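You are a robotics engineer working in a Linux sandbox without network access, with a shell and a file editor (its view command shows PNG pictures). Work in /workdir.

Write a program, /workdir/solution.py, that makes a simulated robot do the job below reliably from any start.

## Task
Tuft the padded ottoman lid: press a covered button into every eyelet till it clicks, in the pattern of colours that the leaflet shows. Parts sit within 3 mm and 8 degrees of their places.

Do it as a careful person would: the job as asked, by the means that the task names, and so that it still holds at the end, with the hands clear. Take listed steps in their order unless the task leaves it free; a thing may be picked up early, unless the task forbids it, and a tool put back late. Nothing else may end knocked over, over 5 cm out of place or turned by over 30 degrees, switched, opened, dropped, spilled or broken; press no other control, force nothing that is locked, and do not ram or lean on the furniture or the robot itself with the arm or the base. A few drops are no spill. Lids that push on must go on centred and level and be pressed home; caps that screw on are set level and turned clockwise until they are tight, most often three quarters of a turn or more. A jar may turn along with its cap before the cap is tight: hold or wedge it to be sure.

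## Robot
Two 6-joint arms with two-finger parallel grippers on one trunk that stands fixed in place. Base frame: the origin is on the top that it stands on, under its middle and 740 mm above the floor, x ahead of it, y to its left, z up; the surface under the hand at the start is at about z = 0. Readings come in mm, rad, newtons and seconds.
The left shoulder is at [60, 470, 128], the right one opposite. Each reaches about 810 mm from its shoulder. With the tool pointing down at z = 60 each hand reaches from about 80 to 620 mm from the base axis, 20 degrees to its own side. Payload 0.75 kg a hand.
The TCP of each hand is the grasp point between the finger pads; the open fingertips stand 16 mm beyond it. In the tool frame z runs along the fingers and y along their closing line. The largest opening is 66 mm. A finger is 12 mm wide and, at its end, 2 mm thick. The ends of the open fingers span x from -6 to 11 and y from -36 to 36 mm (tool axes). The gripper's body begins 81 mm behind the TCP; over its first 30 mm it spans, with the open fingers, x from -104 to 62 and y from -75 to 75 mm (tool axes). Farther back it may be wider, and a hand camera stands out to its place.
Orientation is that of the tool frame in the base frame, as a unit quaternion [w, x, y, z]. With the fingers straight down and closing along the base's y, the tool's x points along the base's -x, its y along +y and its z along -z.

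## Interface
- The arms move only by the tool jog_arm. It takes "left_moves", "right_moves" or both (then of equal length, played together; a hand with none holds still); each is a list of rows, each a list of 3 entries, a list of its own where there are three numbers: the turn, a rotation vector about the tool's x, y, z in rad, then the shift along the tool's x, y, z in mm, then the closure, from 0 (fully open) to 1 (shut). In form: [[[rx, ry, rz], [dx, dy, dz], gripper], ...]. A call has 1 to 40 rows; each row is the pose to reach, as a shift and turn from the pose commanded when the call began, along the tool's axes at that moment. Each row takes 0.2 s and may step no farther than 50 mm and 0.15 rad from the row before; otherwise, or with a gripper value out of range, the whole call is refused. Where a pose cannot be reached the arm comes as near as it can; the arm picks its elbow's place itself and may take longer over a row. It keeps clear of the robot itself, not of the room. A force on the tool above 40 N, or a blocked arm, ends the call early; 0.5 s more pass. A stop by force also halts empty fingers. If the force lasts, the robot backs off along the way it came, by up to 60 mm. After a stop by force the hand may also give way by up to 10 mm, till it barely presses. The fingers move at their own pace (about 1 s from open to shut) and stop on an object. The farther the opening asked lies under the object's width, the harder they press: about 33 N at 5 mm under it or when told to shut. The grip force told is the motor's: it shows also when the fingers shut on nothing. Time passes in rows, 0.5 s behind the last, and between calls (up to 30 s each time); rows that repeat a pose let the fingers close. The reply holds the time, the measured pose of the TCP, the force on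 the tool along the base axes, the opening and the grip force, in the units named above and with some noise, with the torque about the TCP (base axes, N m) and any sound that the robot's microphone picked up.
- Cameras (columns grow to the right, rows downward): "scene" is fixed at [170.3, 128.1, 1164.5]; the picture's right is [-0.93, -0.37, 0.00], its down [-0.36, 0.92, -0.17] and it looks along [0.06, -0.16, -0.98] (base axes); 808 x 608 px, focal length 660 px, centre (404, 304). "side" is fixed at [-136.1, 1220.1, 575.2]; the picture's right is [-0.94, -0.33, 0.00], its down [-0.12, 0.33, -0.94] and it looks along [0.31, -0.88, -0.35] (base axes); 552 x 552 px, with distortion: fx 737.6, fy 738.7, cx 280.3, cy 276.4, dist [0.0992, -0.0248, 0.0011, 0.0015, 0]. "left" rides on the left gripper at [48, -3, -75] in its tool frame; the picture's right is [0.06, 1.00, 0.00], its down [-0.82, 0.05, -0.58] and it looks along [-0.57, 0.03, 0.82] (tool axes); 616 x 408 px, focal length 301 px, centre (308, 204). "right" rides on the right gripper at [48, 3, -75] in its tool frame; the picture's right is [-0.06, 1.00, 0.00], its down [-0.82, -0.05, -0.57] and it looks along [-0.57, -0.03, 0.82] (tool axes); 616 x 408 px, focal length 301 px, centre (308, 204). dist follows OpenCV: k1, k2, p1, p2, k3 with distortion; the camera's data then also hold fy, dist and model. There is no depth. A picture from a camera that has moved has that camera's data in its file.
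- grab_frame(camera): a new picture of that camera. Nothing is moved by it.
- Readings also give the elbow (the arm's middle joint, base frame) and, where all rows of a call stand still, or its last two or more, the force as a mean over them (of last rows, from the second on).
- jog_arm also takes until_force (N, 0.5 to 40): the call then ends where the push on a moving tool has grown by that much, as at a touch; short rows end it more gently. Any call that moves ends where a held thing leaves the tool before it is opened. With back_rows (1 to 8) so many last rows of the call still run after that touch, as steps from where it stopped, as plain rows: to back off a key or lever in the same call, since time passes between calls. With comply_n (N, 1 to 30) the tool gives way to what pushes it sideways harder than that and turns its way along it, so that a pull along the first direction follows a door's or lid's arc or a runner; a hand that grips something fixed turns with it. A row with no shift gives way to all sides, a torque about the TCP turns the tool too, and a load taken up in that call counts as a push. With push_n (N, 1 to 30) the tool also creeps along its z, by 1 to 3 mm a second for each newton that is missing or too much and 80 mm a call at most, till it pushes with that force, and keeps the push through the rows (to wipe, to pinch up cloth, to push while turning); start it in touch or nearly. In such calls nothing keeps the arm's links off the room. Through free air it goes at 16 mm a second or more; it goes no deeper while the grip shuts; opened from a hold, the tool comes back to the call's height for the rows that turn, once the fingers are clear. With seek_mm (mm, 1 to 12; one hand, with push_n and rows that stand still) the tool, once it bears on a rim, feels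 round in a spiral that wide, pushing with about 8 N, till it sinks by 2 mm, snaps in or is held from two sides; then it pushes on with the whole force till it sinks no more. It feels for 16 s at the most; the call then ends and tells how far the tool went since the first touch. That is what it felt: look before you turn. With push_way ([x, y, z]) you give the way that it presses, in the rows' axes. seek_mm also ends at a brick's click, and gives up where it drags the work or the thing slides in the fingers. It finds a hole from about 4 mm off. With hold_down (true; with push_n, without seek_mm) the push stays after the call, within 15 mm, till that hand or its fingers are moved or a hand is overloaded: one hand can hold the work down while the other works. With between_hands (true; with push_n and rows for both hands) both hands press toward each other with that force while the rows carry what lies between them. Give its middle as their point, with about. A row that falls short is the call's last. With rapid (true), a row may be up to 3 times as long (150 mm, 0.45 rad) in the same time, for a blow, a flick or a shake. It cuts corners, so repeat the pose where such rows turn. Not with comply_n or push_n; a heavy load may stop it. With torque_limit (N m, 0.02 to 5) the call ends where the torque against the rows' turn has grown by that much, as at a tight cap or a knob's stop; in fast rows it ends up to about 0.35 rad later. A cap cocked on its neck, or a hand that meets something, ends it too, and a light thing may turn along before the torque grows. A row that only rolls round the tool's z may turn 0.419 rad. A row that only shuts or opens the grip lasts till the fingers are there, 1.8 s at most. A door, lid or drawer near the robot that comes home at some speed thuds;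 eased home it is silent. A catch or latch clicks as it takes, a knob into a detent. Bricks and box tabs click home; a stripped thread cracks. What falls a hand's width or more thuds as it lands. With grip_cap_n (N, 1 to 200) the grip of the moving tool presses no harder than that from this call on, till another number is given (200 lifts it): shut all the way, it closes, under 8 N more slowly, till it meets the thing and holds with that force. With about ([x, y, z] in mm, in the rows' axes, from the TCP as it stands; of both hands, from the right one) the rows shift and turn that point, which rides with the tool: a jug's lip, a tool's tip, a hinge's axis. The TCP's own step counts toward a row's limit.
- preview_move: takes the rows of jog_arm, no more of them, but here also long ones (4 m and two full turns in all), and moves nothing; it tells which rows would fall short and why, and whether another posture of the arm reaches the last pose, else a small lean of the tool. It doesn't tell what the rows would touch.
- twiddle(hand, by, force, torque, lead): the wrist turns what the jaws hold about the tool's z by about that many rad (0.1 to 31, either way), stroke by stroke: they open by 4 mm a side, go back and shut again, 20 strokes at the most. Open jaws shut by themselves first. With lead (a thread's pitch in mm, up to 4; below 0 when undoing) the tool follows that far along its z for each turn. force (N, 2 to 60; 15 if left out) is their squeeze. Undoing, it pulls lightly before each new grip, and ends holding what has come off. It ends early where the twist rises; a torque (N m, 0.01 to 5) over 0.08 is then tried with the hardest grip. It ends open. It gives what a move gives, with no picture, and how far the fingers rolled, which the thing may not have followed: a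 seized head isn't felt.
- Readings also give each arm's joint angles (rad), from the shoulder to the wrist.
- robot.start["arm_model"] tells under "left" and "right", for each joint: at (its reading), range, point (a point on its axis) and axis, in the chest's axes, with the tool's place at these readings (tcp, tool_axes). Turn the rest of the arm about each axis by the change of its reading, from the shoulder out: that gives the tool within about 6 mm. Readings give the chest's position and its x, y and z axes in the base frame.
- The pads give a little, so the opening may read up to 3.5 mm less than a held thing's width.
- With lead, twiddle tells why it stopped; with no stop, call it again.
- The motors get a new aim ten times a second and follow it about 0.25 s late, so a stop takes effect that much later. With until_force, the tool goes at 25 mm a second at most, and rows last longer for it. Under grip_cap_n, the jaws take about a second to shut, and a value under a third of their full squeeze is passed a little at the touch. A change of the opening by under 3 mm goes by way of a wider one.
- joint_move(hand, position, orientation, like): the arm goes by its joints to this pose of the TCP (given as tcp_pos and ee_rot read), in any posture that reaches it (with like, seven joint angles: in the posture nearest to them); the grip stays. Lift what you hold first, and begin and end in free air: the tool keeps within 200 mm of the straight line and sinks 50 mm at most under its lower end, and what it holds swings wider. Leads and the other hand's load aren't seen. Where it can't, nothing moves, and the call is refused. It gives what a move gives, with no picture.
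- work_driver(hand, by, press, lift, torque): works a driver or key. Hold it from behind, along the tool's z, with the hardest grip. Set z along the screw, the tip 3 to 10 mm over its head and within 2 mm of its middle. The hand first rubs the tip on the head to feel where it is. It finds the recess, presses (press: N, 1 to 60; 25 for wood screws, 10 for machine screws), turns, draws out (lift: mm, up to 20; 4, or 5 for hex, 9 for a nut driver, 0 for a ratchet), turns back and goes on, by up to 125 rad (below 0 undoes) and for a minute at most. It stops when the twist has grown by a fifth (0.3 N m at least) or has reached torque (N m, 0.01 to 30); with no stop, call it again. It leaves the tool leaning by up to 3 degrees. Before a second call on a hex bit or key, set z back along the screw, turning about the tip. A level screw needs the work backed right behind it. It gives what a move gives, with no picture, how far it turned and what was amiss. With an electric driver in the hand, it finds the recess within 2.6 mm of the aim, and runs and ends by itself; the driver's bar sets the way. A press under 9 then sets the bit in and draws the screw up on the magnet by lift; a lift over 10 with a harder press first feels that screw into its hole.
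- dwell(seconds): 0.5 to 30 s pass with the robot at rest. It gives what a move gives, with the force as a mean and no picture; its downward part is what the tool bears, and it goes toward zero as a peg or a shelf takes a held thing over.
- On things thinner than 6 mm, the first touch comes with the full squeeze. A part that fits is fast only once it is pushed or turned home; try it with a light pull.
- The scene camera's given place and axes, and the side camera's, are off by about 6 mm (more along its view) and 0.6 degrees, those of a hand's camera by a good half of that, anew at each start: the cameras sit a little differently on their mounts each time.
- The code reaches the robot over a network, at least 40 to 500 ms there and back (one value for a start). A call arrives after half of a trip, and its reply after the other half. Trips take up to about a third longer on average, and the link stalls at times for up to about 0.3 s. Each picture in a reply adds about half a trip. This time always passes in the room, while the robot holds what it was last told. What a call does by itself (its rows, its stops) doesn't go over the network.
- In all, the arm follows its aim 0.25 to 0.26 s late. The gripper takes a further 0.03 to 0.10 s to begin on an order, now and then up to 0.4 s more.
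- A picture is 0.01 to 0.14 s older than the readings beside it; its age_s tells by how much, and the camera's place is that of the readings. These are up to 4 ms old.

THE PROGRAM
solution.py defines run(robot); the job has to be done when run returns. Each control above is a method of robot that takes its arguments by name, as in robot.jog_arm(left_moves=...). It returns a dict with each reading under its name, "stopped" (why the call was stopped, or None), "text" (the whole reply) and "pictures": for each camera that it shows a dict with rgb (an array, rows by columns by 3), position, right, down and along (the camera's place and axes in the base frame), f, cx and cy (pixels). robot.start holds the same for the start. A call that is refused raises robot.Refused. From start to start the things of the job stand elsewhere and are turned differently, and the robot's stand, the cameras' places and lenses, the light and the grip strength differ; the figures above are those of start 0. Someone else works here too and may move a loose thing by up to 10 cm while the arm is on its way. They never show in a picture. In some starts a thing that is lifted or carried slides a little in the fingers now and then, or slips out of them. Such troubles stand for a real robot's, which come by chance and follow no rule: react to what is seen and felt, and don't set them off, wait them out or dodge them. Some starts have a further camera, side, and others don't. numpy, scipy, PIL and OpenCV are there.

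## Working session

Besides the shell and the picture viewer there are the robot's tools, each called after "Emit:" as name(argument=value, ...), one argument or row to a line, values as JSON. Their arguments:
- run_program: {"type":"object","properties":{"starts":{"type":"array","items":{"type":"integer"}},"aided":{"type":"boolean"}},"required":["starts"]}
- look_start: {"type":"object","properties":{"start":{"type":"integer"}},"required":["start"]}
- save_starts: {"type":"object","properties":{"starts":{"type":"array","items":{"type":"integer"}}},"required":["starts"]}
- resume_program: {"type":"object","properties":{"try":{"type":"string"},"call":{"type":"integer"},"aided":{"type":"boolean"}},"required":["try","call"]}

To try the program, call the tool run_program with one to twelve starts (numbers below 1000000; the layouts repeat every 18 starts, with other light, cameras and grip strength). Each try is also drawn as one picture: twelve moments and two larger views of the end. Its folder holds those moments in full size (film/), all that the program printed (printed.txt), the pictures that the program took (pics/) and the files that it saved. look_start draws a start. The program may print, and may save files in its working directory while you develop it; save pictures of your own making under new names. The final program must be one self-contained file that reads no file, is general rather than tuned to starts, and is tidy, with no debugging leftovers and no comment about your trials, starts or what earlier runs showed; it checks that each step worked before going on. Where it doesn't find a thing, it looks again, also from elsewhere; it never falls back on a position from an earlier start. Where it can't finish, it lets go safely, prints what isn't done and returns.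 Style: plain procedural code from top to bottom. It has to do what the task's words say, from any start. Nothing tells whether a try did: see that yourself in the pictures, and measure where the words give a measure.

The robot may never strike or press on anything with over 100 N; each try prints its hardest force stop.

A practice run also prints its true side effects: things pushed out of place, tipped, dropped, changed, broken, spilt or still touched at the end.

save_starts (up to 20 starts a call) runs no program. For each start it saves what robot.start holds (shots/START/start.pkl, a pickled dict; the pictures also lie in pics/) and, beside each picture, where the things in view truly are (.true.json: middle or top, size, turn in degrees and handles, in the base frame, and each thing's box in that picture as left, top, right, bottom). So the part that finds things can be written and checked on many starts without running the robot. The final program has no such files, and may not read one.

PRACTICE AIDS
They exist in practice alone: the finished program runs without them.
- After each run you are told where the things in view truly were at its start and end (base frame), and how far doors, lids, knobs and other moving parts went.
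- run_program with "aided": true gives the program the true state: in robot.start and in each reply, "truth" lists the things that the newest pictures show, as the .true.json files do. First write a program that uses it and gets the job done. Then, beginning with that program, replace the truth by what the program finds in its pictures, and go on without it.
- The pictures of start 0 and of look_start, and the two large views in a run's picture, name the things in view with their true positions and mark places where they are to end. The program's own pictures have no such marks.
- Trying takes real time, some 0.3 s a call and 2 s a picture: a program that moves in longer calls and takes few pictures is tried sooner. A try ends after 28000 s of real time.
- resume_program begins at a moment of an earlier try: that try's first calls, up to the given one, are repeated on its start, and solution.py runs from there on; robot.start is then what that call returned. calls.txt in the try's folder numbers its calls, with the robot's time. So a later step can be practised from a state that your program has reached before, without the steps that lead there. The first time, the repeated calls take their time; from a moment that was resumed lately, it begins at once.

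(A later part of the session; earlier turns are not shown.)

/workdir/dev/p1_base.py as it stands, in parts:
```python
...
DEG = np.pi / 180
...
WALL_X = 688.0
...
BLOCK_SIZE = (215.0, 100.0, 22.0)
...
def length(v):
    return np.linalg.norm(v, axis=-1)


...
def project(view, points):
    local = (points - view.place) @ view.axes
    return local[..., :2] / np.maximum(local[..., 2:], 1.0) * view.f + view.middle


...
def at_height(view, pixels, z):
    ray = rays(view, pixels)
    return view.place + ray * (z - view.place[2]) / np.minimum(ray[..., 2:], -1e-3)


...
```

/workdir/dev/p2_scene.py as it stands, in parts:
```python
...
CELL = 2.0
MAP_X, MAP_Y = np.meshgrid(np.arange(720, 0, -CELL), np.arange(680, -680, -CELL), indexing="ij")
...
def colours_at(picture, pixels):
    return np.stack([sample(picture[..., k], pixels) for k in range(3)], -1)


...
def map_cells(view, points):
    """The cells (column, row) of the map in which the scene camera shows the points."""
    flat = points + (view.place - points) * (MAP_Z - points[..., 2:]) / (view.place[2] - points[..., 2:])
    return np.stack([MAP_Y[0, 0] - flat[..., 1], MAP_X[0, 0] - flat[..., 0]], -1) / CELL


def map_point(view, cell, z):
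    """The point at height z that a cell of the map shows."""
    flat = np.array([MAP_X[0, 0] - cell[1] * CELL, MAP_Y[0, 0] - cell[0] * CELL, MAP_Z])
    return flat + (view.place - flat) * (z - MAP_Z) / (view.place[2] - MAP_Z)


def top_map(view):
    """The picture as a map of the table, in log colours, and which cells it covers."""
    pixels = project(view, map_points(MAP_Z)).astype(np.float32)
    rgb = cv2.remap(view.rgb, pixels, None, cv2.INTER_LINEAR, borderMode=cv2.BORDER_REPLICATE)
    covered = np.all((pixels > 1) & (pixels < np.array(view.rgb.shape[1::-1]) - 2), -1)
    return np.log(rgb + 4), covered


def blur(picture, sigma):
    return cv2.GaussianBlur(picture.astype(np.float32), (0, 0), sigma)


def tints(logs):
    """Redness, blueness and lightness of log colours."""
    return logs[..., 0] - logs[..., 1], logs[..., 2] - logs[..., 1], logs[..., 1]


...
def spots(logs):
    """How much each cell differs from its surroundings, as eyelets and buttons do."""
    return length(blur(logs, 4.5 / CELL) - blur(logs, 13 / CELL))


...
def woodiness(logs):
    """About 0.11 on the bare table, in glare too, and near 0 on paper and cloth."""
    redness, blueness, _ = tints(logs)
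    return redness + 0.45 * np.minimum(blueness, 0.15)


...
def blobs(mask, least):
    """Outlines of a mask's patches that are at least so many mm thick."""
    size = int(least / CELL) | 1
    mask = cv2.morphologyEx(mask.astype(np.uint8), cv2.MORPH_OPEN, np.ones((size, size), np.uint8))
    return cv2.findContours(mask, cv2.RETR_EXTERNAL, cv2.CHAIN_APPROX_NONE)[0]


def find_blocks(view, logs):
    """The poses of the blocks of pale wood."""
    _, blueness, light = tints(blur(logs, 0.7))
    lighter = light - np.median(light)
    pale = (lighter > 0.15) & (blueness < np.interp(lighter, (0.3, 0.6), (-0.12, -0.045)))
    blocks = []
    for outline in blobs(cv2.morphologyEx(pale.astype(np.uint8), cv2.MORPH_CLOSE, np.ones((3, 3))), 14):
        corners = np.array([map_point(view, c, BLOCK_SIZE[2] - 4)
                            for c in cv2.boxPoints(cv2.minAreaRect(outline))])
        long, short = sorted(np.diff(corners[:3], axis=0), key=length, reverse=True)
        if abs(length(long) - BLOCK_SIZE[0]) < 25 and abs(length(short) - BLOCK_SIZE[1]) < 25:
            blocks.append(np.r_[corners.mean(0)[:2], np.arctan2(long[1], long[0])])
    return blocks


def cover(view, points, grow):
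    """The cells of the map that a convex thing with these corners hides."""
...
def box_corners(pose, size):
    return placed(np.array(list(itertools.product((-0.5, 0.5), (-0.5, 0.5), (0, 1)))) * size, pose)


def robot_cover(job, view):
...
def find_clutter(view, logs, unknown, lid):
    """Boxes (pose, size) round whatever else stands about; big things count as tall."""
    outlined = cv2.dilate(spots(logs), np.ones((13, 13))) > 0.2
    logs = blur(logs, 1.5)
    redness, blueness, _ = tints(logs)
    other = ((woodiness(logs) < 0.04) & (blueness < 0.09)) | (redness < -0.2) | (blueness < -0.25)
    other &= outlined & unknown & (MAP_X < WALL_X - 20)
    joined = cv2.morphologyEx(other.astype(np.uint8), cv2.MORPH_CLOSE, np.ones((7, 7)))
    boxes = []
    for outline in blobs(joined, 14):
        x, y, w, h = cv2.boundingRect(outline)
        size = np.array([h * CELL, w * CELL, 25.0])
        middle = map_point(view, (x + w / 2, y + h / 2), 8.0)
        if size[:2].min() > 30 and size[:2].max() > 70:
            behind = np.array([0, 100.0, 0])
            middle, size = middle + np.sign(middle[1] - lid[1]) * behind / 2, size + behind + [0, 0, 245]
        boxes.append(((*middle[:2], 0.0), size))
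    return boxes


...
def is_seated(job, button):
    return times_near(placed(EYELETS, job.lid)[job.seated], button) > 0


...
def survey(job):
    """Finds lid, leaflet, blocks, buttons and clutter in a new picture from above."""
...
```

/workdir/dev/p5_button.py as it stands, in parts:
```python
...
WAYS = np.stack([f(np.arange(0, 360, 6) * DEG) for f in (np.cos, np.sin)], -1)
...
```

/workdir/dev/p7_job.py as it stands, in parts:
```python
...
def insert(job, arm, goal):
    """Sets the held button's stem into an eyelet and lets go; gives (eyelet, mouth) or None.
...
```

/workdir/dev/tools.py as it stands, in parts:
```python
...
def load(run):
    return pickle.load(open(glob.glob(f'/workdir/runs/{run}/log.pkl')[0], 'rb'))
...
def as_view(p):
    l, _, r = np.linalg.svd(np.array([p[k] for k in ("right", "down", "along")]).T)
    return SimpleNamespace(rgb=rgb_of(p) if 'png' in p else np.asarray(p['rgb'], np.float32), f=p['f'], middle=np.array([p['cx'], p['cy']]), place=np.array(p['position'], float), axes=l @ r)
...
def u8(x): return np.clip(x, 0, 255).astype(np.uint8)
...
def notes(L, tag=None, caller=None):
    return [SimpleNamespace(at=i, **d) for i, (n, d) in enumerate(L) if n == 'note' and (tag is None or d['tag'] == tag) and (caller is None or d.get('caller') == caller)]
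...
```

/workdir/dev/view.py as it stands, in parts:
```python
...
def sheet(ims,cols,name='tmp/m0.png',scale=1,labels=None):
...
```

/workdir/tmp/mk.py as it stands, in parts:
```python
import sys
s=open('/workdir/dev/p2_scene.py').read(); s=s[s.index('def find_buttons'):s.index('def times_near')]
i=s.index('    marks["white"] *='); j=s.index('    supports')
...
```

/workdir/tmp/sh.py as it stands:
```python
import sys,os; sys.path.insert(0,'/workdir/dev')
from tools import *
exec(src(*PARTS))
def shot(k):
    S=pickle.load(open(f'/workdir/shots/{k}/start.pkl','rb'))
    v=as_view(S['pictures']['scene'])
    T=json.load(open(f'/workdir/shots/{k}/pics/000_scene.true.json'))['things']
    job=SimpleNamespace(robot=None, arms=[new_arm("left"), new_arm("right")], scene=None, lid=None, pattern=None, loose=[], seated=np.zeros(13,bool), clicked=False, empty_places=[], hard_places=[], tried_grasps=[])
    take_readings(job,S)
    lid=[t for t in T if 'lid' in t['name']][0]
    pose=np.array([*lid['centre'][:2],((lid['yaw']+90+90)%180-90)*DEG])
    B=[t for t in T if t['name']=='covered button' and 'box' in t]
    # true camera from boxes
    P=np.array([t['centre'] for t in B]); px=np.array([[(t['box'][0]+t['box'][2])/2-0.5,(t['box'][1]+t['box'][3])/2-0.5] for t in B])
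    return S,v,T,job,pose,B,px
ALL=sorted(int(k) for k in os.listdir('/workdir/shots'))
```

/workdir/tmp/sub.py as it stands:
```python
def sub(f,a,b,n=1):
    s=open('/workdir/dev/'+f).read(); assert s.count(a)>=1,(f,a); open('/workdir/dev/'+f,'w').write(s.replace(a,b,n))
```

View /workdir/tmp/m0.png

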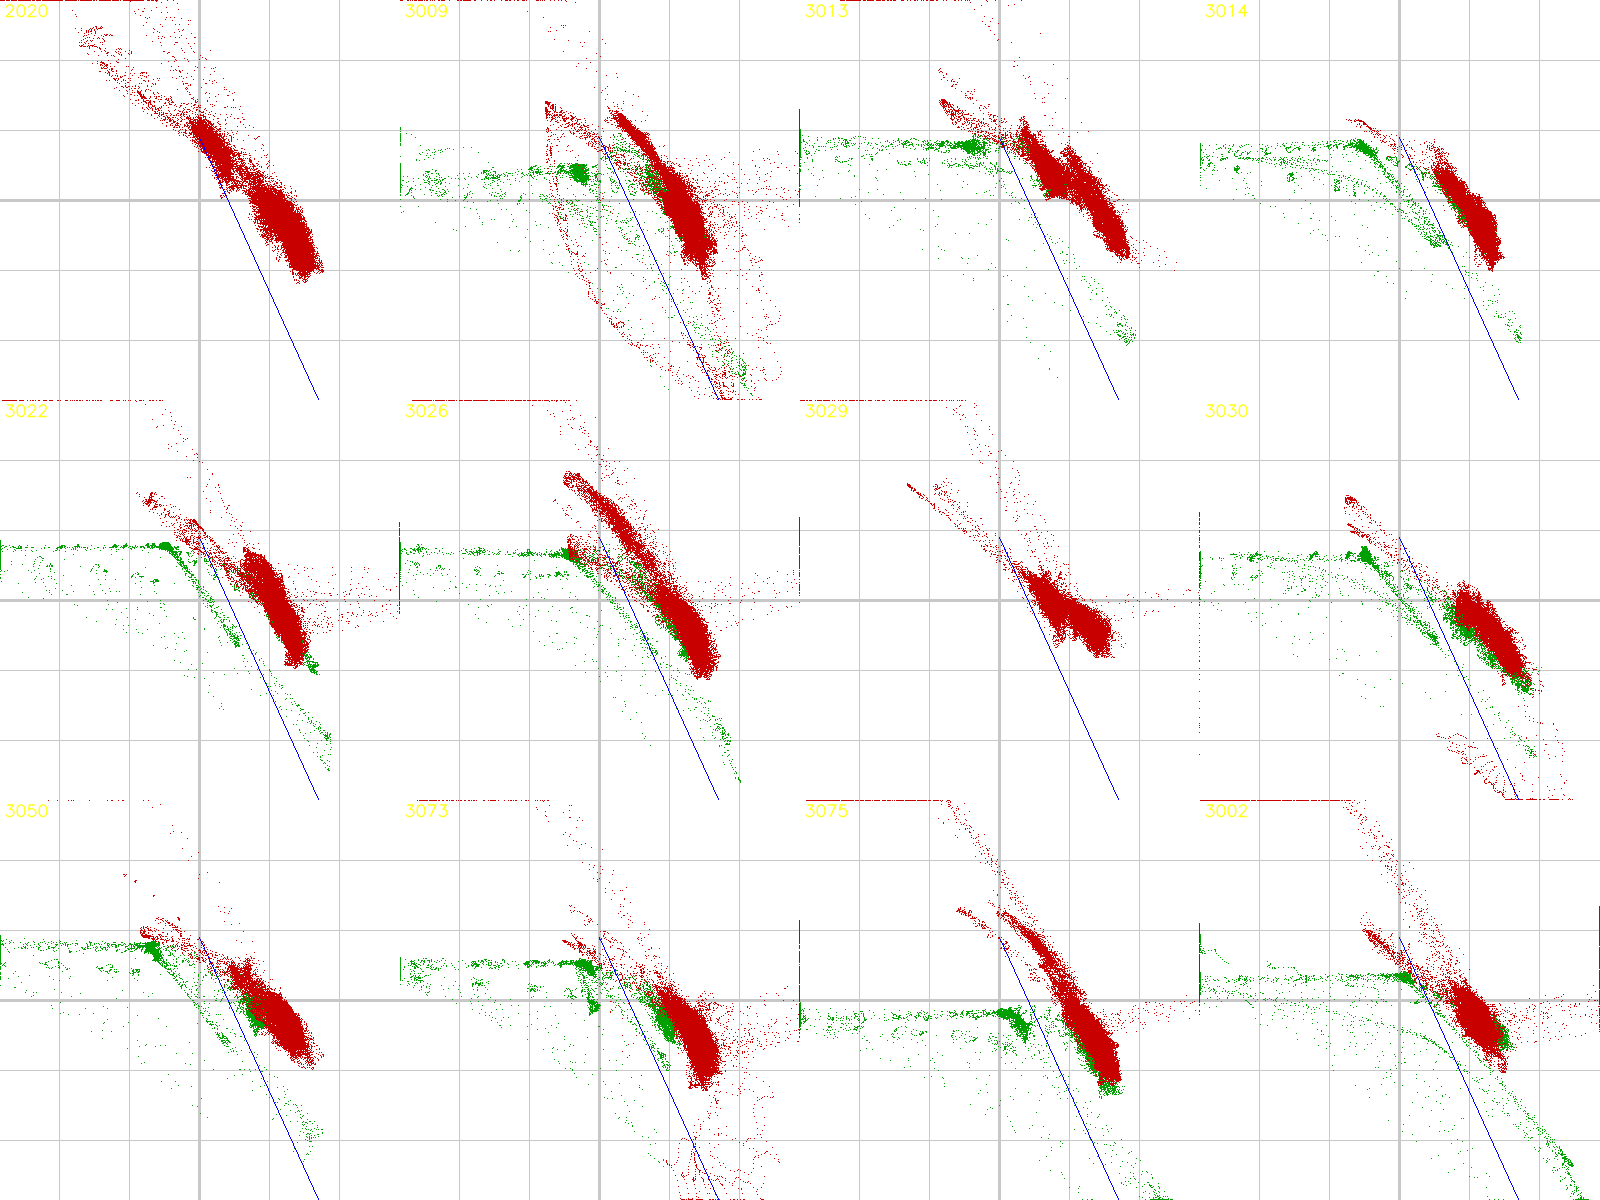

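```bash
cd /workdir && cp -r dev bak/dev_g && cat > tmp/ds3.py <<'EOF'
exec(open('/workdir/tmp/sh.py').read())
D=[]
def colour_at(v,p):
    L=np.log(blur(v.rgb,0.8)+4); c=np.median(colours_at(L,p+4*WAYS),0); r,b,_=tints(c)
    return 'red' if r>0.3 else 'blue' if b>0.2 else 'white'
for k in ALL:
    S,v,T,job,pose,B,px=shot(k)
    bl=[colour_at(v,p) for p in px]
    v.rgb=v.rgb.astype(np.uint8)
    D.append(SimpleNamespace(name=str(k),v=v,job=job,lid=pose,T=T,B=[(np.array(t['centre']),t['tilt'],c,p) for t,c,p in zip(B,bl,px)],start=True))
for run in sorted(os.listdir('runs')):
    if run[:3] not in ('017','018','019','021'): continue
    L=load(run); N=notes(L,'survey'); G=[d for n,d in L if n=='grab_frame' and 'scene' in d['pictures']]
    step=2 if run.endswith('2020') else 4
    for s,g in list(zip(N,G))[1::step]:
        v=as_view(g['pictures']['scene']); T=g['truth']
        B=[t for t in T if t['name']=='covered button' and 'box' in t]
        px=[np.array([(t['box'][0]+t['box'][2])/2-0.5,(t['box'][1]+t['box'][3])/2-0.5]) for t in B]
        bl=[colour_at(v,p) for p in px]
        v.rgb=v.rgb.astype(np.uint8)
        D.append(SimpleNamespace(name=f'{run[9:]}:{s.n}',v=v,job=s.job,lid=s.job.lid,T=T,B=[(np.array(t['centre']),t['tilt'],c,p) for t,c,p in zip(B,bl,px)],start=False))
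pickle.dump(D,open('tmp/ds3.pkl','wb')); print(len(D))
EOF
export OMP_NUM_THREADS=1 OPENBLAS_NUM_THREADS=1; time python3 tmp/ds3.py
cat > tmp/ev3.py <<'EOF'
# survey benchmark: ev3.py TAG [variant]
exec(open('/workdir/tmp/sh.py').read())
if len(sys.argv)>2: exec(open(sys.argv[2]).read())
import multiprocessing as mp
D=pickle.load(open('/workdir/tmp/ds3.pkl','rb'))
_find_lid=find_lid; _likeliest=likeliest
def one(i):
    global take_picture, find_lid, likeliest
    d=D[i]; v=SimpleNamespace(**vars(d.v)); v.rgb=v.rgb.astype(np.float32); job=d.job
    take_picture=lambda job,name: v
    if d.start:
        m=np.mean([at_height(v,p,c[2])-c for c,_,_,p in d.B],0); v.place=v.place-m
    find_lid=lambda view,logs: d.lid
    likeliest=lambda job,b: b
    if survey(job) is None: return dict(name=d.name,fail=True)
    hid=robot_cover(job,v); hid=cv2.dilate(hid.astype(np.uint8),np.ones((5,5)))>0
    rows=[]; used=set()
    for c,tilt,col,p in d.B:
        near=[b for b in job.loose if length((b.centre-c)[:2])<22]
        used|={id(b) for b in near}
        cc=np.round(map_cells(v,c)).astype(int)
        if not(0<=cc[0]<hid.shape[1] and 0<=cc[1]<hid.shape[0]) or hid[cc[1],cc[0]] or c[2]>36: continue
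        b=max(near,key=lambda b:b.score,default=None)
        rows.append((c,tilt,col,b.colour if b else None,b.score if b else 0))
    ph=[(b.centre,b.colour,b.score) for b in job.loose if id(b) not in used and not is_seated(job,b)]
    lf=[t for t in d.T if t['name']=='leaflet']
    return dict(name=d.name,fail=False,rows=rows,ph=ph,clutter=job.clutter,blocks=job.blocks,leaflet=job.leaflet,lf=lf,start=d.start,tb=[t for t in d.T if t['name']=='button block'])
if __name__=='__main__':
    with mp.Pool(2) as p: R=p.map(one,range(len(D)),8)
    pickle.dump(R,open(f'/workdir/tmp/ev3_{sys.argv[1]}.pkl','wb'))
    os.system(f'python3 /workdir/tmp/rep3.py {sys.argv[1]}')
EOF
cat > tmp/rep3.py <<'EOF'
import pickle,sys,numpy as np
np.set_printoptions(precision=0,suppress=True,linewidth=170)
R=pickle.load(open(f'/workdir/tmp/ev3_{sys.argv[1]}.pkl','rb'))
print('fail',[r['name'] for r in R if r['fail']]); R=[r for r in R if not r['fail']]
for col in ('red','blue','white'):
    s=np.array([x[4] for r in R for x in r['rows'] if x[2]==col]); p=np.array([x[2] for r in R for x in r['ph'] if x[1]==col])
    print(col,len(s),'none',(s==0).sum(),'<.3',(s<.3).sum(),'<.45',(s<.45).sum(),'p5 %.2f med %.2f'%tuple(np.percentile(s,(5,50))),'| phantoms',len(p),'>.3',(p>.3).sum(),'>.45',(p>.45).sum(),'>.7',(p>.7).sum())
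print('weak',[(r['name'],*x[0].astype(int).tolist()[:2],x[1],x[2][0],round(float(x[4]),2)) for r in R for x in r['rows'] if x[4]<.3][:24])
print('colour',[(r['name'],*x[0].astype(int).tolist()[:2],x[1],x[2][0],x[3][0]) for r in R for x in r['rows'] if x[3] and x[3]!=x[2]][:14])
tall=[(r['name'],int(p[0]),int(np.sign(p[1])*(abs(p[1])-z[1]/2))) for r in R for p,z in r['clutter'] if z[2]>50 and abs(p[1])-z[1]/2<440 and not r['start']]
print('tall inside (parked)',len(tall),tall[:10])
tall=[(r['name'],int(p[0]),int(np.sign(p[1])*(abs(p[1])-z[1]/2))) for r in R for p,z in r['clutter'] if z[2]>50 and abs(p[1])-z[1]/2<440 and r['start']]
print('tall inside (start)',len(tall),tall[:10])
print('low inside',sum(z[2]<50 and abs(p[1])<440 and p[0]>70 for r in R for p,z in r['clutter']),'tall left',sum(z[2]>50 and p[1]>0 for r in R for p,z in r['clutter']),'tall right',sum(z[2]>50 and p[1]<0 for r in R for p,z in r['clutter']))
print('blocks!=2 (parked)',[(r['name'],len(r['blocks'])) for r in R if not r['start'] and len(r['blocks'])!=2][:10])
e=[(r['name'],np.round(r['leaflet'][:2]-r['lf'][0]['centre'][:2]+[96,0]).tolist()) for r in R if r['lf']]
print('leaflet off',[x for x in e if np.abs(x[1]).max()>22][:10])
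EOF
time python3 tmp/ev3.py base
```

```text
306
fail []
red 236 none 6 <.3 6 <.45 7 p5 0.65 med 0.83 | phantoms 130 >.3 130 >.45 129 >.7 117
blue 303 none 6 <.3 6 <.45 6 p5 0.72 med 0.92 | phantoms 359 >.3 345 >.45 339 >.7 307
white 435 none 2 <.3 3 <.45 5 p5 0.89 med 1.33 | phantoms 1285 >.3 1021 >.45 898 >.7 809
weak [('202', 347, -431, 0, 'r', 0.0), ('214', 246, -396, 0, 'b', 0.0), ('239', 393, -416, 0, 'w', 0.0), ('2020', 347, -431, 0, 'r', 0.0), ('2020', 292, -445, 0, 'b', 0.0), ('3006', 441, 435, 0, 'b', 0.0), ('3009', 261, -234, 0, 'b', 0.0), ('3021', 237, -358, 1, 'r', 0.0), ('3046', 347, -431, 0, 'r', 0.0), ('3046', 292, -445, 0, 'b', 0.0), ('3047', 283, -405, 0, 'r', 0.0), ('3053', 495, -445, 0, 'w', 0.25), ('3067', 432, 430, 0, 'r', 0.0), ('3069', 243, -433, 0, 'b', 0.0), ('3070', 233, 322, 7, 'w', 0.0)]
colour [('7', 534, -290, 97, 'w', 'b'), ('206', 271, -426, 97, 'w', 'b'), ('3014', 271, -426, 97, 'w', 'b'), ('3049', 534, -289, 97, 'w', 'b'), ('3067', 534, -290, 97, 'w', 'b')]
tall inside (parked) 66 [('11:41', 594, 387), ('11:123', 593, 387), ('11:223', 593, 387), ('11:321', 593, 387), ('1009:42', 567, 437), ('1009:125', 565, 437), ('1009:216', 563, 437), ('1009:319', 564, 435), ('1040:124', 595, 439), ('1040:227', 595, 439)]
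tall inside (start) 58 [('3', 226, -241), ('3', 246, 260), ('4', 414, -289), ('7', 274, 252), ('10', 273, 253), ('11', 594, 390), ('12', 263, -257), ('14', 597, 435), ('17', 266, -257), ('17', 555, -45)]
low inside 256 tall left 592 tall right 104
blocks!=2 (parked) [('3:324', 3), ('2020:108', 3), ('2020:140', 3), ('2020:711', 3), ('2020:746', 3), ('2022:125', 3), ('2022:329', 1), ('2022:417', 1)]
leaflet off [('17', [98.0, 7.0])]
real	0m47.887s
user	0m31.876s
sys	0m13.072s

real	2m50.371s
user	5m5.512s
sys	0m15.092s
```

```bash
cd /workdir && export OMP_NUM_THREADS=1 OPENBLAS_NUM_THREADS=1; python3 - <<'EOF'
exec(open('/workdir/tmp/sh.py').read())
D=pickle.load(open('/workdir/tmp/ds3.pkl','rb'))
def colour_at(v,p):
    L=np.log(blur(v.rgb,0.8)+4); c=np.median(colours_at(L,p+4*WAYS),0); r,b,_=tints(c)
    return 'red' if r>0.3 else 'blue' if b>0.2 else 'white'
for d in D:
    if d.start: continue
    v=SimpleNamespace(**vars(d.v))
    if d.job.scene is not None: v.place,v.axes=d.job.scene
    B=[t for t in d.T if t['name']=='covered button']
    d.B=[]
    for k,t in enumerate(B):
        c=np.array(t['centre']); p=project(v,c)
        col={'r':'red','w':'white','b':'blue'}["rwrwrwwbbbbww"[k]] if len(B)==13 else colour_at(v,p)
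        d.B.append((c,t['tilt'],col,p))
print(D[-1].T[:2], sum(len(d.B) for d in D))
pickle.dump(D,open('tmp/ds3.pkl','wb'))
EOF
python3 tmp/ev3.py base
```

```text
[{'name': 'padded ottoman lid', 'centre': [372.0, -4.0, 25.0], 'size': [424.0, 234.0, 50.0], 'yaw': -87.0, 'tilt': 0, 'foot_top_z': [0.0, 50.0]}, {'name': 'covered button', 'centre': [372.0, -4.0, 39.0], 'size': [26.0, 26.0, 30.0], 'yaw': 54.0, 'tilt': 0, 'foot_top_z': [24.0, 54.0]}] 3913
fail []
red 368 none 9 <.3 9 <.45 11 p5 0.64 med 0.82 | phantoms 0 >.3 0 >.45 0 >.7 0
blue 643 none 8 <.3 8 <.45 9 p5 0.67 med 0.91 | phantoms 8 >.3 3 >.45 0 >.7 0
white 1285 none 22 <.3 35 <.45 43 p5 0.67 med 1.30 | phantoms 454 >.3 193 >.45 74 >.7 11
weak [('202', 347, -431, 0, 'r', 0.0), ('214', 246, -396, 0, 'b', 0.0), ('239', 393, -416, 0, 'w', 0.0), ('2020', 347, -431, 0, 'r', 0.0), ('2020', 292, -445, 0, 'b', 0.0), ('3006', 441, 435, 0, 'b', 0.0), ('3009', 261, -234, 0, 'b', 0.0), ('3021', 237, -358, 1, 'r', 0.0), ('3046', 347, -431, 0, 'r', 0.0), ('3046', 292, -445, 0, 'b', 0.0), ('3047', 283, -405, 0, 'r', 0.0), ('3053', 495, -445, 0, 'w', 0.25), ('3067', 432, 430, 0, 'r', 0.0), ('3069', 243, -433, 0, 'b', 0.0), ('3070', 233, 322, 7, 'w', 0.0), ('1008:42', 495, -252, 150, 'r', 0.0), ('1008:105', 495, -252, 150, 'r', 0.0), ('1021:42', 135, -323, 0, 'w', 0.27), ('1021:112', 135, -323, 0, 'w', 0.25), ('1021:178', 135, -323, 0, 'w', 0.26), ('2016:42', 495, -251, 150, 'r', 0.0), ('2020:42', 123, -142, 0, 'w', 0.21), ('2020:68', 123, -142, 0, 'w', 0.22), ('2020:108', 123, -142, 0, 'w', 0.22)]
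colour [('7', 534, -290, 97, 'w', 'b'), ('206', 271, -426, 97, 'w', 'b'), ('3014', 271, -426, 97, 'w', 'b'), ('3049', 534, -289, 97, 'w', 'b'), ('3067', 534, -290, 97, 'w', 'b'), ('2020:42', 123, -142, 0, 'w', 'b'), ('2020:68', 123, -142, 0, 'w', 'b'), ('2020:108', 123, -142, 0, 'w', 'b'), ('2020:140', 123, -142, 0, 'w', 'b'), ('2020:173', 123, -142, 0, 'w', 'b'), ('2020:224', 123, -142, 0, 'w', 'b'), ('2020:224', 117, 270, 0, 'w', 'b'), ('2020:275', 123, -142, 0, 'w', 'b'), ('2020:275', 117, 270, 0, 'w', 'b')]
tall inside (parked) 66 [('11:41', 594, 387), ('11:123', 593, 387), ('11:223', 593, 387), ('11:321', 593, 387), ('1009:42', 567, 437), ('1009:125', 565, 437), ('1009:216', 563, 437), ('1009:319', 564, 435), ('1040:124', 595, 439), ('1040:227', 595, 439)]
tall inside (start) 58 [('3', 226, -241), ('3', 246, 260), ('4', 414, -289), ('7', 274, 252), ('10', 273, 253), ('11', 594, 390), ('12', 263, -257), ('14', 597, 435), ('17', 266, -257), ('17', 555, -45)]
low inside 256 tall left 592 tall right 104
blocks!=2 (parked) [('3:324', 3), ('2020:108', 3), ('2020:140', 3), ('2020:711', 3), ('2020:746', 3), ('2022:125', 3), ('2022:329', 1), ('2022:417', 1)]
leaflet off [('17', [98.0, 7.0])]
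```

```bash
cd /workdir && export OMP_NUM_THREADS=1 OPENBLAS_NUM_THREADS=1; cat > tmp/var3a.py <<'EOF'
def find_clutter(view, logs, unknown, lid):
    """Boxes (pose, size) round whatever else stands about; big things at the sides count as tall."""
    outlined = cv2.dilate(spots(logs), np.ones((13, 13))) > 0.2
    logs = blur(logs, 1.5)
    redness, blueness, _ = tints(logs)
    wood = woodiness(logs)
    least = min(0.04, np.percentile(wood[unknown & (np.abs(MAP_Y) < 400) & (MAP_X < 600)], 10) - 0.035)
    other = ((wood < least) & (blueness < 0.09)) | (redness < -0.25) | (blueness < -0.25)
    other &= outlined & unknown & (MAP_X < WALL_X - 20)
    joined = cv2.morphologyEx(other.astype(np.uint8), cv2.MORPH_CLOSE, np.ones((7, 7)))
    boxes = []
    for outline in blobs(joined, 14):
        x, y, w, h = cv2.boundingRect(outline)
        size = np.array([h * CELL, w * CELL, 25.0])
        middle = map_point(view, (x + w / 2, y + h / 2), 8.0)
        if size[:2].min() > 30 and size[:2].max() > 70 and abs(middle[1]) + size[1] / 2 > 500:
            behind = np.array([0, 100.0, 0])
            middle, size = middle + np.sign(middle[1] - lid[1]) * behind / 2, size + behind + [0, 0, 245]
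        boxes.append(((*middle[:2], 0.0), size))
    return boxes

def greyness(logs):
    """Near 1 on white and grey, in warm sunlight and in cool shade alike."""
    redness, blueness, _ = tints(logs)
    return np.clip(1 - np.maximum(redness - 0.02, -0.18 - redness) / 0.08, 0, 1) \
        * np.clip(1 - np.maximum(-blueness, blueness - 0.25) / 0.08, 0, 1)
EOF
python3 tmp/ev3.py a tmp/var3a.py
```

```text
fail []
red 368 none 3 <.3 3 <.45 5 p5 0.66 med 0.82 | phantoms 1 >.3 0 >.45 0 >.7 0
blue 643 none 0 <.3 0 <.45 3 p5 0.68 med 0.91 | phantoms 7 >.3 3 >.45 0 >.7 0
white 1285 none 0 <.3 0 <.45 1 p5 0.89 med 1.32 | phantoms 502 >.3 259 >.45 89 >.7 19
weak [('1008:42', 495, -252, 150, 'r', 0.0), ('1008:105', 495, -252, 150, 'r', 0.0), ('2016:42', 495, -251, 150, 'r', 0.0)]
colour [('7', 534, -290, 97, 'w', 'b'), ('206', 271, -426, 97, 'w', 'b'), ('3014', 271, -426, 97, 'w', 'b'), ('3049', 534, -289, 97, 'w', 'b'), ('3067', 534, -290, 97, 'w', 'b')]
tall inside (parked) 14 [('1009:42', 567, 437), ('1009:125', 565, 437), ('1009:216', 563, 437), ('1009:319', 564, 435), ('1040:124', 595, 439), ('1040:227', 595, 439), ('1040:331', 595, 439), ('1055:41', 596, 389), ('1055:108', 596, 389), ('1055:211', 596, 387)]
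tall inside (start) 9 [('11', 594, 390), ('14', 597, 435), ('199', 598, 426), ('3007', 600, 439), ('3017', 595, 392), ('3025', 597, 436), ('3053', 596, 396), ('3061', 599, 431), ('3071', 598, 384)]
low inside 192 tall left 557 tall right 2
blocks!=2 (parked) [('3:324', 3), ('2020:108', 3), ('2020:140', 3), ('2020:711', 3), ('2020:746', 3), ('2022:125', 3), ('2022:329', 1), ('2022:417', 1)]
leaflet off [('17', [98.0, 7.0])]
```

```bash
cd /workdir && cat > tmp/rep4.py <<'EOF'
import pickle,sys,numpy as np,collections
for tag in sys.argv[1:]:
    R=pickle.load(open(f'/workdir/tmp/ev3_{tag}.pkl','rb')); print(tag)
    E=collections.defaultdict(list)
    for r in R:
        k=int(r['name'].split(':')[0])%18
        e=[p[1]-z[1]/2 for p,z in r['clutter'] if z[2]>50 and p[1]>0 and p[0]+z[0]/2>560 and p[1]+z[1]/2>600]
        E[k].append((int(min(e)) if e else 999,r['name']))
    for k in sorted(E):
        m=np.median([e for e,_ in E[k]]); print(' ',k,int(m),len(E[k]),[x for x in E[k] if abs(x[0]-m)>20][:7])
EOF
python3 tmp/rep4.py base a
```

```text
base
  0 478 27 []
  1 437 10 [(999, '3043')]
  2 488 10 []
  3 490 21 []
  4 485 49 [(999, '4'), (999, '202'), (999, '2020'), (644, '3010'), (999, '3046'), (614, '3064'), (999, '2020:42')]
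  5 483 18 [(999, '203'), (999, '3029'), (456, '3047'), (999, '3065')]
  6 491 23 []
  7 484 14 [(537, '205')]
  8 484 10 []
  9 482 15 [(999, '207'), (999, '3015')]
  10 486 11 []
  11 389 16 [(999, '209'), (999, '11:41'), (999, '11:123'), (999, '11:223'), (999, '11:321')]
  12 489 12 []
  13 538 13 []
  14 443 16 [(512, '3002'), (500, '3020'), (527, '3038'), (647, '3056'), (493, '3074')]
  15 488 18 []
  16 488 12 [(577, '214')]
  17 488 11 []
a
  0 478 27 []
  1 437 10 [(999, '3043')]
  2 488 10 []
  3 490 21 []
  4 489 49 [(999, '4'), (999, '202'), (999, '2020'), (644, '3010'), (999, '3046'), (614, '3064'), (999, '2020:42')]
  5 483 18 [(999, '203'), (999, '3029'), (458, '3047'), (999, '3065')]
  6 491 23 []
  7 485 14 [(537, '205')]
  8 484 10 []
  9 482 15 [(999, '207'), (999, '3015')]
  10 486 11 []
  11 389 16 [(999, '209'), (999, '11:41'), (999, '11:123'), (999, '11:223'), (999, '11:321')]
  12 489 12 []
  13 538 13 []
  14 443 16 [(512, '3002'), (500, '3020'), (527, '3038'), (647, '3056'), (493, '3074')]
  15 489 18 []
  16 488 12 [(577, '214')]
  17 488 11 []
```

```bash
cd /workdir && python3 - <<'EOF'
import pickle,sys,numpy as np,collections
R=pickle.load(open(f'/workdir/tmp/ev3_a.pkl','rb'))
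C=collections.defaultdict(list)
for r in R:
    if r['start']: continue
    for p,z in r['clutter']:
        if z[2]<50 and abs(p[1])<460 and p[0]>70: C[r['name'].split(':')[0]].append((int(p[0]),int(p[1]),int(z[0]),int(z[1])))
for k,v in C.items(): print(k,len(v),v[:5])
P=collections.defaultdict(list)
for r in R:
    for c,col,s in r['ph']:
        if s>0.45: P[r['name'].split(':')[0]+('s' if r['start'] else '')].append((*c.astype(int).tolist(),round(float(s),1)))
for k,v in P.items(): print(k,len(v),v[:3])
EOF
```

```text
11 12 [(250, 381, 28, 28), (325, 381, 30, 28), (594, 442, 150, 110), (250, 381, 28, 28), (325, 381, 30, 28)]
14 10 [(251, 432, 26, 26), (327, 433, 28, 28), (251, 433, 26, 28), (327, 433, 28, 28), (251, 433, 26, 28)]
1009 8 [(254, 430, 30, 28), (328, 431, 28, 30), (254, 431, 30, 30), (329, 431, 30, 30), (254, 431, 30, 30)]
1040 8 [(251, 433, 28, 30), (325, 433, 30, 30), (251, 433, 28, 30), (326, 433, 28, 30), (251, 433, 28, 30)]
1055 14 [(252, 380, 28, 30), (328, 380, 30, 30), (253, 380, 30, 30), (328, 380, 30, 30), (253, 380, 30, 30)]
2020 2 [(108, -179, 20, 20), (108, -179, 20, 20)]
2022 2 [(325, 303, 220, 106), (325, 303, 220, 106)]
4s 2 [(446, -268, 22, 0.6), (286, -398, 22, 0.6)]
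5s 1 [(10, 618, 22, 0.8)]
13s 1 [(22, -602, 22, 0.5)]
200s 1 [(248, -506, 22, 0.5)]
207s 1 [(328, 582, 22, 0.7)]
208s 1 [(424, 348, 22, 0.6)]
213s 1 [(168, 598, 22, 0.5)]
239s 3 [(442, -264, 22, 0.6), (257, 111, 57, 0.6), (255, 185, 57, 0.5)]
3009s 1 [(232, -332, 22, 0.5)]
3012s 1 [(272, 492, 22, 0.6)]
3013s 1 [(252, 186, 57, 0.5)]
3016s 1 [(250, 186, 57, 0.5)]
3022s 1 [(394, -350, 22, 0.6)]
3026s 1 [(304, -270, 22, 0.5)]
3036s 1 [(100, 610, 22, 0.5)]
3038s 1 [(439, -313, 28, 0.6)]
3050s 2 [(198, -492, 22, 0.5), (98, 576, 22, 0.5)]
3053s 1 [(443, -363, 28, 0.6)]
3055s 2 [(22, -606, 22, 0.8), (82, -606, 22, 0.7)]
3061s 1 [(439, -310, 28, 0.6)]
3073s 1 [(24, -600, 22, 0.8)]
3 4 [(8, 602, 22, 0.7), (8, 606, 22, 0.5), (8, 606, 22, 0.7)]
4 4 [(441, -260, 28, 0.7), (441, -260, 28, 0.7), (441, -260, 28, 0.7)]
7 7 [(14, -576, 22, 0.5), (439, -257, 28, 0.5), (439, -257, 28, 0.5)]
1008 7 [(439, -265, 28, 0.5), (439, -265, 28, 0.5), (439, -265, 28, 0.6)]
1021 6 [(32, -604, 22, 0.8), (32, -604, 22, 0.8), (32, -604, 22, 0.8)]
1048 12 [(188, -602, 22, 0.6), (443, -259, 28, 0.6), (188, -602, 22, 0.6)]
2020 16 [(441, -258, 28, 0.8), (441, -258, 28, 0.7), (441, -258, 28, 0.8)]
2022 7 [(6, -590, 22, 0.6), (443, -253, 28, 0.5), (443, -253, 28, 0.6)]
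```

```bash
cd /workdir && export OMP_NUM_THREADS=1; cat > tmp/s6.py <<'EOF'
exec(open('/workdir/tmp/sh.py').read())
D={d.name:d for d in pickle.load(open('tmp/ds3.pkl','rb'))}
R={r['name']:r for r in pickle.load(open('tmp/ev3_a.pkl','rb'))}
ims=[]
for n in sys.argv[1:]:
    d=D[n]; v=d.v; v.rgb=v.rgb.astype(np.float32)
    if d.job.scene is not None: v.place,v.axes=d.job.scene
    logs,cov=top_map(v); im=u8(np.exp(logs)-4).copy()
    logs-=np.median(logs[cover(v,box_corners(d.lid,(150,340,45)),0)],0)
    _, blueness, light = tints(blur(logs, 0.7))
    lighter = light - np.median(light)
    pale = (lighter > 0.15) & (blueness < np.interp(lighter, (0.3, 0.6), (-0.12, -0.045)))
    for b in R[n]['blocks']:
        cv2.polylines(im,[cv2.convexHull(np.round(map_cells(v,box_corners(b,np.array(BLOCK_SIZE)))).astype(np.int32))],True,(0,255,0),1)
    ims+=[im,u8(pale*255)]
sheet(ims,2)
EOF
python3 tmp/s6.py 2020:108 3:324 2022:125 2022:329
```

```text
(no output)
```

View /workdir/tmp/m0.png

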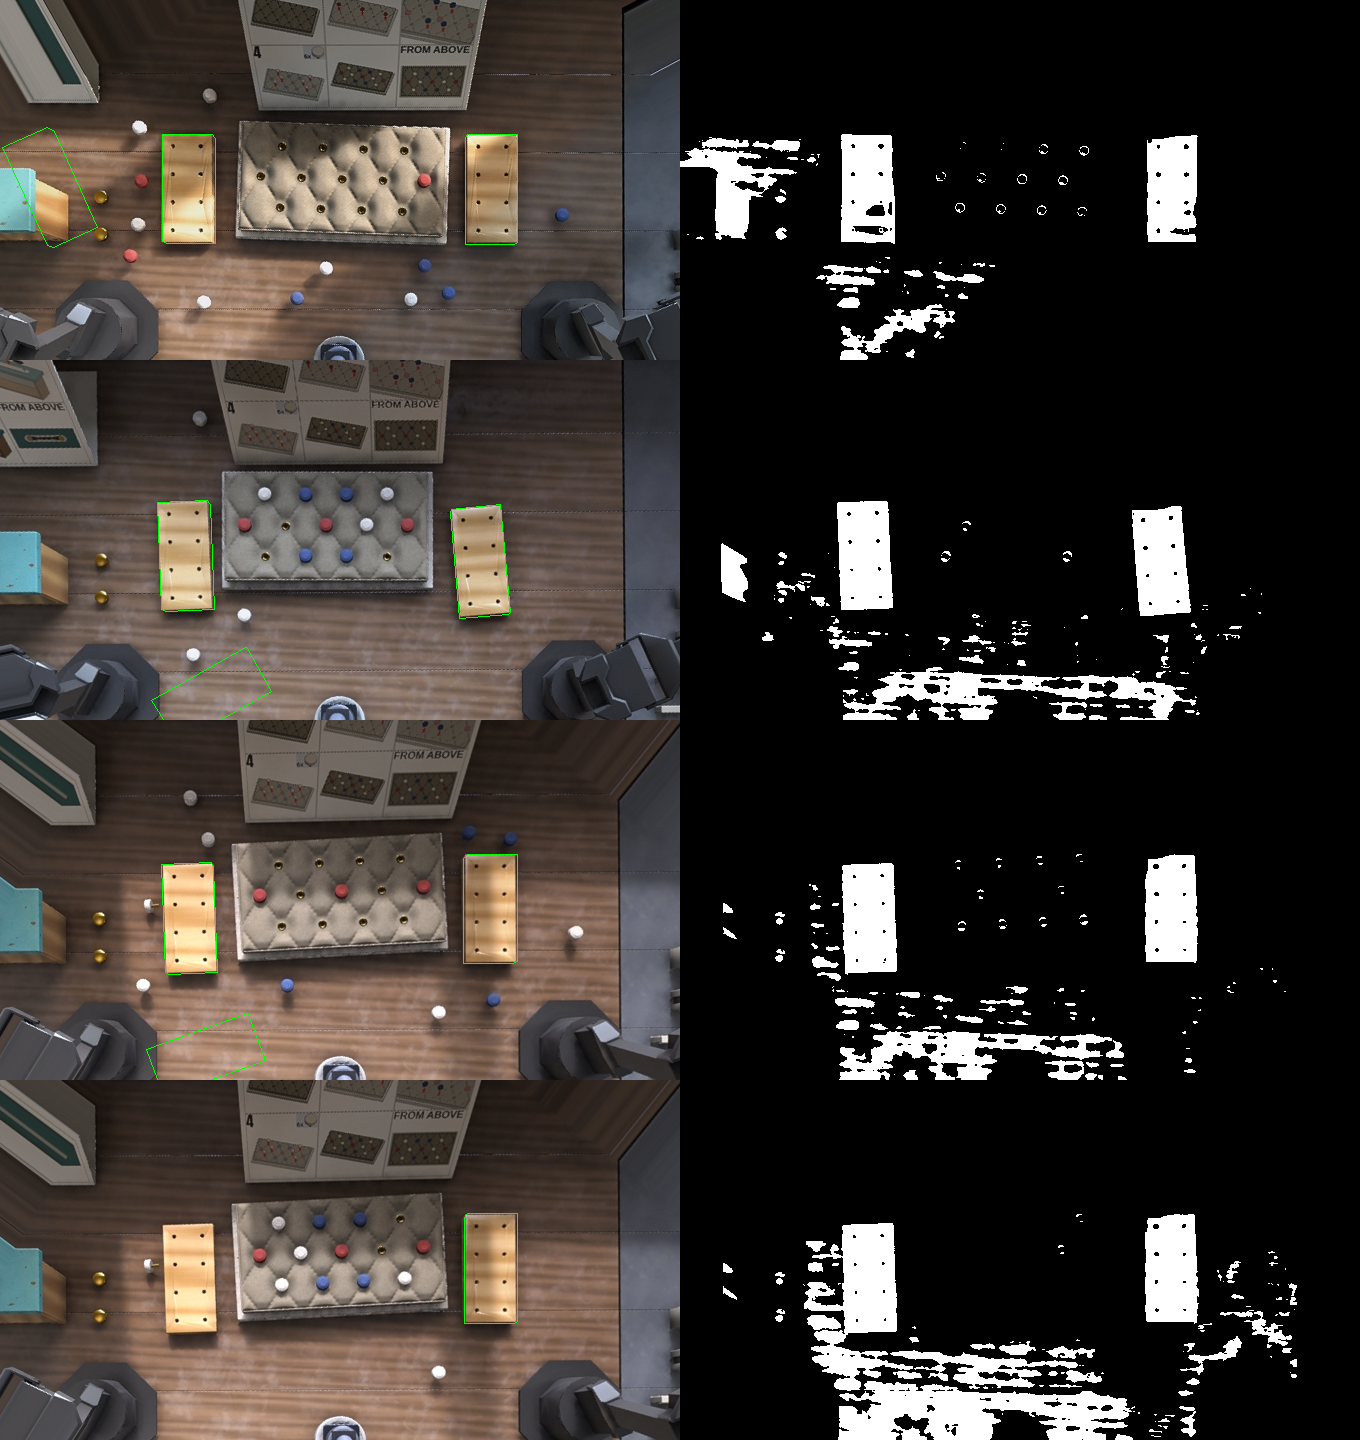

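```bash
cd /workdir && export OMP_NUM_THREADS=1 OPENBLAS_NUM_THREADS=1; python3 - <<'EOF'
import pickle,numpy as np
np.set_printoptions(precision=0,suppress=True,linewidth=170)
R=pickle.load(open('tmp/ev3_a.pkl','rb')); D=pickle.load(open('tmp/ds3.pkl','rb'))
S=set()
for r,d in zip(R,D):
    if not r['start'] and len(r['blocks'])==2:
        S.add((int(r['name'].split(':')[0])%18,)+tuple(tuple(np.round(np.r_[b[:2]-d.lid[:2],((b[2]+np.pi/2)%np.pi-np.pi/2)*57.3]/[5,5,1])*[5,5,1]) for b in sorted(r['blocks'],key=lambda b:b[1])))
seen=set()
for s in sorted(S):
    if s[0] not in seen: print(s[0],np.array(s[1]),np.array(s[2])); seen.add(s[0])
EOF
python3 - <<'EOF'
import sys; sys.path.insert(0,'/workdir/tmp')
from sub import sub
sub('p2_scene.py', '''def find_blocks(view, logs):
    """The poses of the blocks of pale wood."""
    _, blueness, light = tints(blur(logs, 0.7))
    lighter = light - np.median(light)
    pale = (lighter > 0.15) & (blueness < np.interp(lighter, (0.3, 0.6), (-0.12, -0.045)))
    blocks = []
    for outline in blobs(cv2.morphologyEx(pale.astype(np.uint8), cv2.MORPH_CLOSE, np.ones((3, 3))), 14):
        corners = np.array([map_point(view, c, BLOCK_SIZE[2] - 4)
                            for c in cv2.boxPoints(cv2.minAreaRect(outline))])
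        long, short = sorted(np.diff(corners[:3], axis=0), key=length, reverse=True)
        if abs(length(long) - BLOCK_SIZE[0]) < 25 and abs(length(short) - BLOCK_SIZE[1]) < 25:
            blocks.append(np.r_[corners.mean(0)[:2], np.arctan2(long[1], long[0])])
    return blocks
''', '''def find_blocks(view, logs, lid):
    """The poses of the blocks of pale wood at the lid's ends, from their outlines against the table."""
    x, y, z = np.array(BLOCK_SIZE) / 2
    outline = [(along, side * y, 0, side) for side in (-1, 1) for along in np.linspace(8 - x, x - 8, 10)]
    outline += [(side * x, along, side, 0) for side in (-1, 1) for along in np.linspace(8 - y, y - 8, 5)]
    points = np.array([(px + dx * d, py + dy * d, z) for px, py, dx, dy in outline for d in (-5, 5)])
    _, blueness, light = tints(blur(logs, 3 / CELL))
    found = [best_pose(view, light - blueness, points, np.tile([1, -1], len(outline)) / len(outline),
                       (lid[0], lid[1] + side * 360, 0), (110, 100, 18 * DEG), 7.0) for side in (-1, 1)]
    return [pose for pose, score in found if score > 0.4]
''')
sub('p2_scene.py','find_blocks(view, logs)\n','find_blocks(view, logs, lid)\n')
sub('p2_scene.py','''    """Boxes (pose, size) round whatever else stands about; big things count as tall."""
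    outlined = cv2.dilate(spots(logs), np.ones((13, 13))) > 0.2
    logs = blur(logs, 1.5)
    redness, blueness, _ = tints(logs)
    other = ((woodiness(logs) < 0.04) & (blueness < 0.09)) | (redness < -0.2) | (blueness < -0.25)
    other &= outlined & unknown & (MAP_X < WALL_X - 20)
''','''    """Boxes (pose, size) round whatever else stands about; big things at the sides count as tall."""
    outlined = cv2.dilate(spots(logs), np.ones((13, 13))) > 0.2
    logs = blur(logs, 1.5)
    redness, blueness, _ = tints(logs)
    wood = woodiness(logs)
    greyest_wood = np.percentile(wood[unknown & (np.abs(MAP_Y) < 400) & (MAP_X < 600)], 10)
    paper = (wood < min(0.04, greyest_wood - 0.035)) & (blueness < 0.13)
    paint, brass = (redness < -0.25) & (blueness < 0.25), blueness < -0.25
    other = (paper | paint | brass) & outlined & unknown & (MAP_X < WALL_X - 20)
''')
sub('p2_scene.py','''        if size[:2].min() > 30 and size[:2].max() > 70:
''','''        if size[:2].min() > 30 and size[:2].max() > 70 and abs(middle[1]) + size[1] / 2 > 440:
''')
sub('p2_scene.py','''def greyness(logs):
    redness, blueness, _ = tints(logs)
    return np.clip(1 - np.maximum(redness - 0.02, -0.1 - redness) / 0.08, 0, 1) \\
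        * np.clip(1 - np.maximum(-blueness, blueness - 0.15) / 0.08, 0, 1)
''','''def greyness(logs):
    """1 on white and grey, from warm sunlight to cool shade."""
    redness, blueness, _ = tints(logs)
    return np.clip(1 - np.maximum(redness - 0.02, -0.18 - redness) / 0.08, 0, 1) \\
        * np.clip(1 - np.maximum(-blueness, blueness - 0.25) / 0.08, 0, 1)
''')
EOF
cat > tmp/var3b.py <<'EOF'
_bp=best_pose; SC=[]
def best_pose(view,picture,points,*a):
    r=_bp(view,picture,points,*a)
    if len(points)==60: SC.append(r[1])
    return r
_fb=find_blocks
def find_blocks(view,logs,lid):
    r=_fb(view,logs,lid); open('/workdir/tmp/sc.txt','a').write('%.2f %.2f\n'%tuple(SC[-2:])); return r
EOF
rm -f tmp/sc.txt; python3 tmp/ev3.py b tmp/var3b.py; python3 tmp/rep4.py b | tr '\n' ';'; python3 -c "
import numpy as np; s=np.loadtxt('tmp/sc.txt'); print(np.percentile(s,(0,1,5,25,50,75,100)))"
```

```text
0 [  -5. -305.    0.] [  0. 305.  -1.]
1 [  15. -295.    0.] [ 15. 320.   0.]
2 [   5. -305.    0.] [ 40. 305.   3.]
3 [ -65. -310.    6.] [-55. 285.   2.]
4 [ -15. -300.    0.] [-15. 310.   0.]
5 [  -5. -305.    0.] [  0. 305.  -1.]
6 [ -25. -305.    0.] [-45. 300.   1.]
7 [  -5. -305.    0.] [ -0. 310.   0.]
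8 [  -5. -315.    0.] [ -5. 295.   0.]
9 [  65. -280.    0.] [ 70. 330.   0.]
10 [ -90. -340.  -27.] [ -0. 305.   1.]
11 [   5. -330.    0.] [  0. 285.   0.]
12 [  15. -305.    1.] [ 20. 300.   0.]
13 [ -40. -295.   -3.] [  5. 285.   4.]
14 [ -15. -295.    0.] [-20. 320.   0.]
15 [  -5. -295.    0.] [-10. 315.   0.]
16 [   0. -305.    0.] [ -5. 305.   0.]
17 [ -25. -310.    0.] [-25. 305.   0.]
fail []
red 368 none 3 <.3 3 <.45 5 p5 0.66 med 0.82 | phantoms 1 >.3 0 >.45 0 >.7 0
blue 643 none 0 <.3 0 <.45 3 p5 0.68 med 0.91 | phantoms 7 >.3 3 >.45 0 >.7 0
white 1285 none 0 <.3 0 <.45 1 p5 0.89 med 1.32 | phantoms 485 >.3 253 >.45 87 >.7 18
weak [('1008:42', 495, -252, 150, 'r', 0.0), ('1008:105', 495, -252, 150, 'r', 0.0), ('2016:42', 495, -251, 150, 'r', 0.0)]
colour [('7', 534, -290, 97, 'w', 'b'), ('206', 271, -426, 97, 'w', 'b'), ('3014', 271, -426, 97, 'w', 'b'), ('3049', 534, -289, 97, 'w', 'b'), ('3067', 534, -290, 97, 'w', 'b')]
tall inside (parked) 18 [('11:41', 594, 387), ('11:123', 593, 387), ('11:223', 593, 387), ('11:321', 593, 387), ('1009:42', 567, 437), ('1009:125', 565, 437), ('1009:216', 563, 437), ('1009:319', 564, 435), ('1040:124', 595, 439), ('1040:227', 595, 439)]
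tall inside (start) 12 [('11', 594, 390), ('14', 597, 435), ('199', 598, 426), ('201', 270, 411), ('209', 595, 383), ('3006', 186, 437), ('3007', 600, 439), ('3017', 595, 392), ('3025', 597, 436), ('3053', 596, 396)]
low inside 102 tall left 580 tall right 52
blocks!=2 (parked) []
leaflet off [('17', [98.0, 7.0])]
b;  0 478 27 [];  1 437 10 [(999, '3043')];  2 488 10 [];  3 490 21 [];  4 489 49 [(999, '4'), (999, '202'), (999, '2020'), (644, '3010'), (999, '3046'), (614, '3064')];  5 483 18 [(999, '203'), (999, '3029'), (456, '3047'), (999, '3065')];  6 491 23 [];  7 484 14 [(537, '205')];  8 484 10 [];  9 482 15 [(999, '207'), (999, '3015')];  10 486 11 [];  11 389 16 [(999, '209'), (999, '11:41'), (999, '11:123'), (999, '11:223'), (999, '11:321')];  12 489 12 [];  13 538 13 [];  14 443 16 [(512, '3002'), (500, '3020'), (527, '3038'), (647, '3056'), (493, '3074')];  15 489 18 [];  16 488 12 [(577, '214')];  17 488 11 [];[0.29 0.4  0.51 0.71 0.89 0.95 1.1 ]
```

```bash
cd /workdir && python3 - <<'EOF'
import pickle,numpy as np
np.set_printoptions(precision=1,suppress=True,linewidth=170)
for tag in 'ab':
    R=pickle.load(open(f'tmp/ev3_{tag}.pkl','rb')); E=[]
    for r in R:
        if r['start']: continue
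        for t in r['tb']:
            b=min(r['blocks'],key=lambda b:np.hypot(*(b[:2]-t['centre'][:2])))
            e=np.r_[b[:2]-t['centre'][:2],(b[2]*57.3-t['yaw']-90+90)%180-90]; E.append(e*[1,np.sign(t['centre'][1]),1])
            if np.abs(e).max()>6: print(tag,r['name'],e,t['centre'],t['yaw'])
    print(tag,len(E),np.median(E,0),np.std(E,0),np.abs(E).max(0))
A=pickle.load(open('tmp/ev3_a.pkl','rb')); B=pickle.load(open('tmp/ev3_b.pkl','rb'))
for a,b in zip(A,B):
    if a['start']: continue
    for p in b['blocks']:
        q=min(a['blocks'],key=lambda q:np.hypot(*(q-p)[:2]))
        if np.hypot(*(q-p)[:2])>7: print(a['name'],p*[1,1,57.3],q*[1,1,57.3])
EOF
```

```text
numpy/_core/fromnumeric.py:3860: RuntimeWarning: Mean of empty slice.
  return _methods._mean(a, axis=axis, dtype=dtype,
numpy/_core/_methods.py:144: RuntimeWarning: invalid value encountered in scalar divide
  ret = ret.dtype.type(ret / rcount)
numpy/_core/_methods.py:222: RuntimeWarning: Degrees of freedom <= 0 for slice
  ret = _var(a, axis=axis, dtype=dtype, out=out, ddof=ddof,
numpy/_core/_methods.py:180: RuntimeWarning: invalid value encountered in divide
  arrmean = um.true_divide(arrmean, div, out=arrmean,
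numpy/_core/_methods.py:214: RuntimeWarning: invalid value encountered in scalar divide
  ret = ret.dtype.type(ret / rcount)
Traceback (most recent call last):
  File "<stdin>", line 11, in <module>
ValueError: zero-size array to reduction operation maximum which has no identity
```

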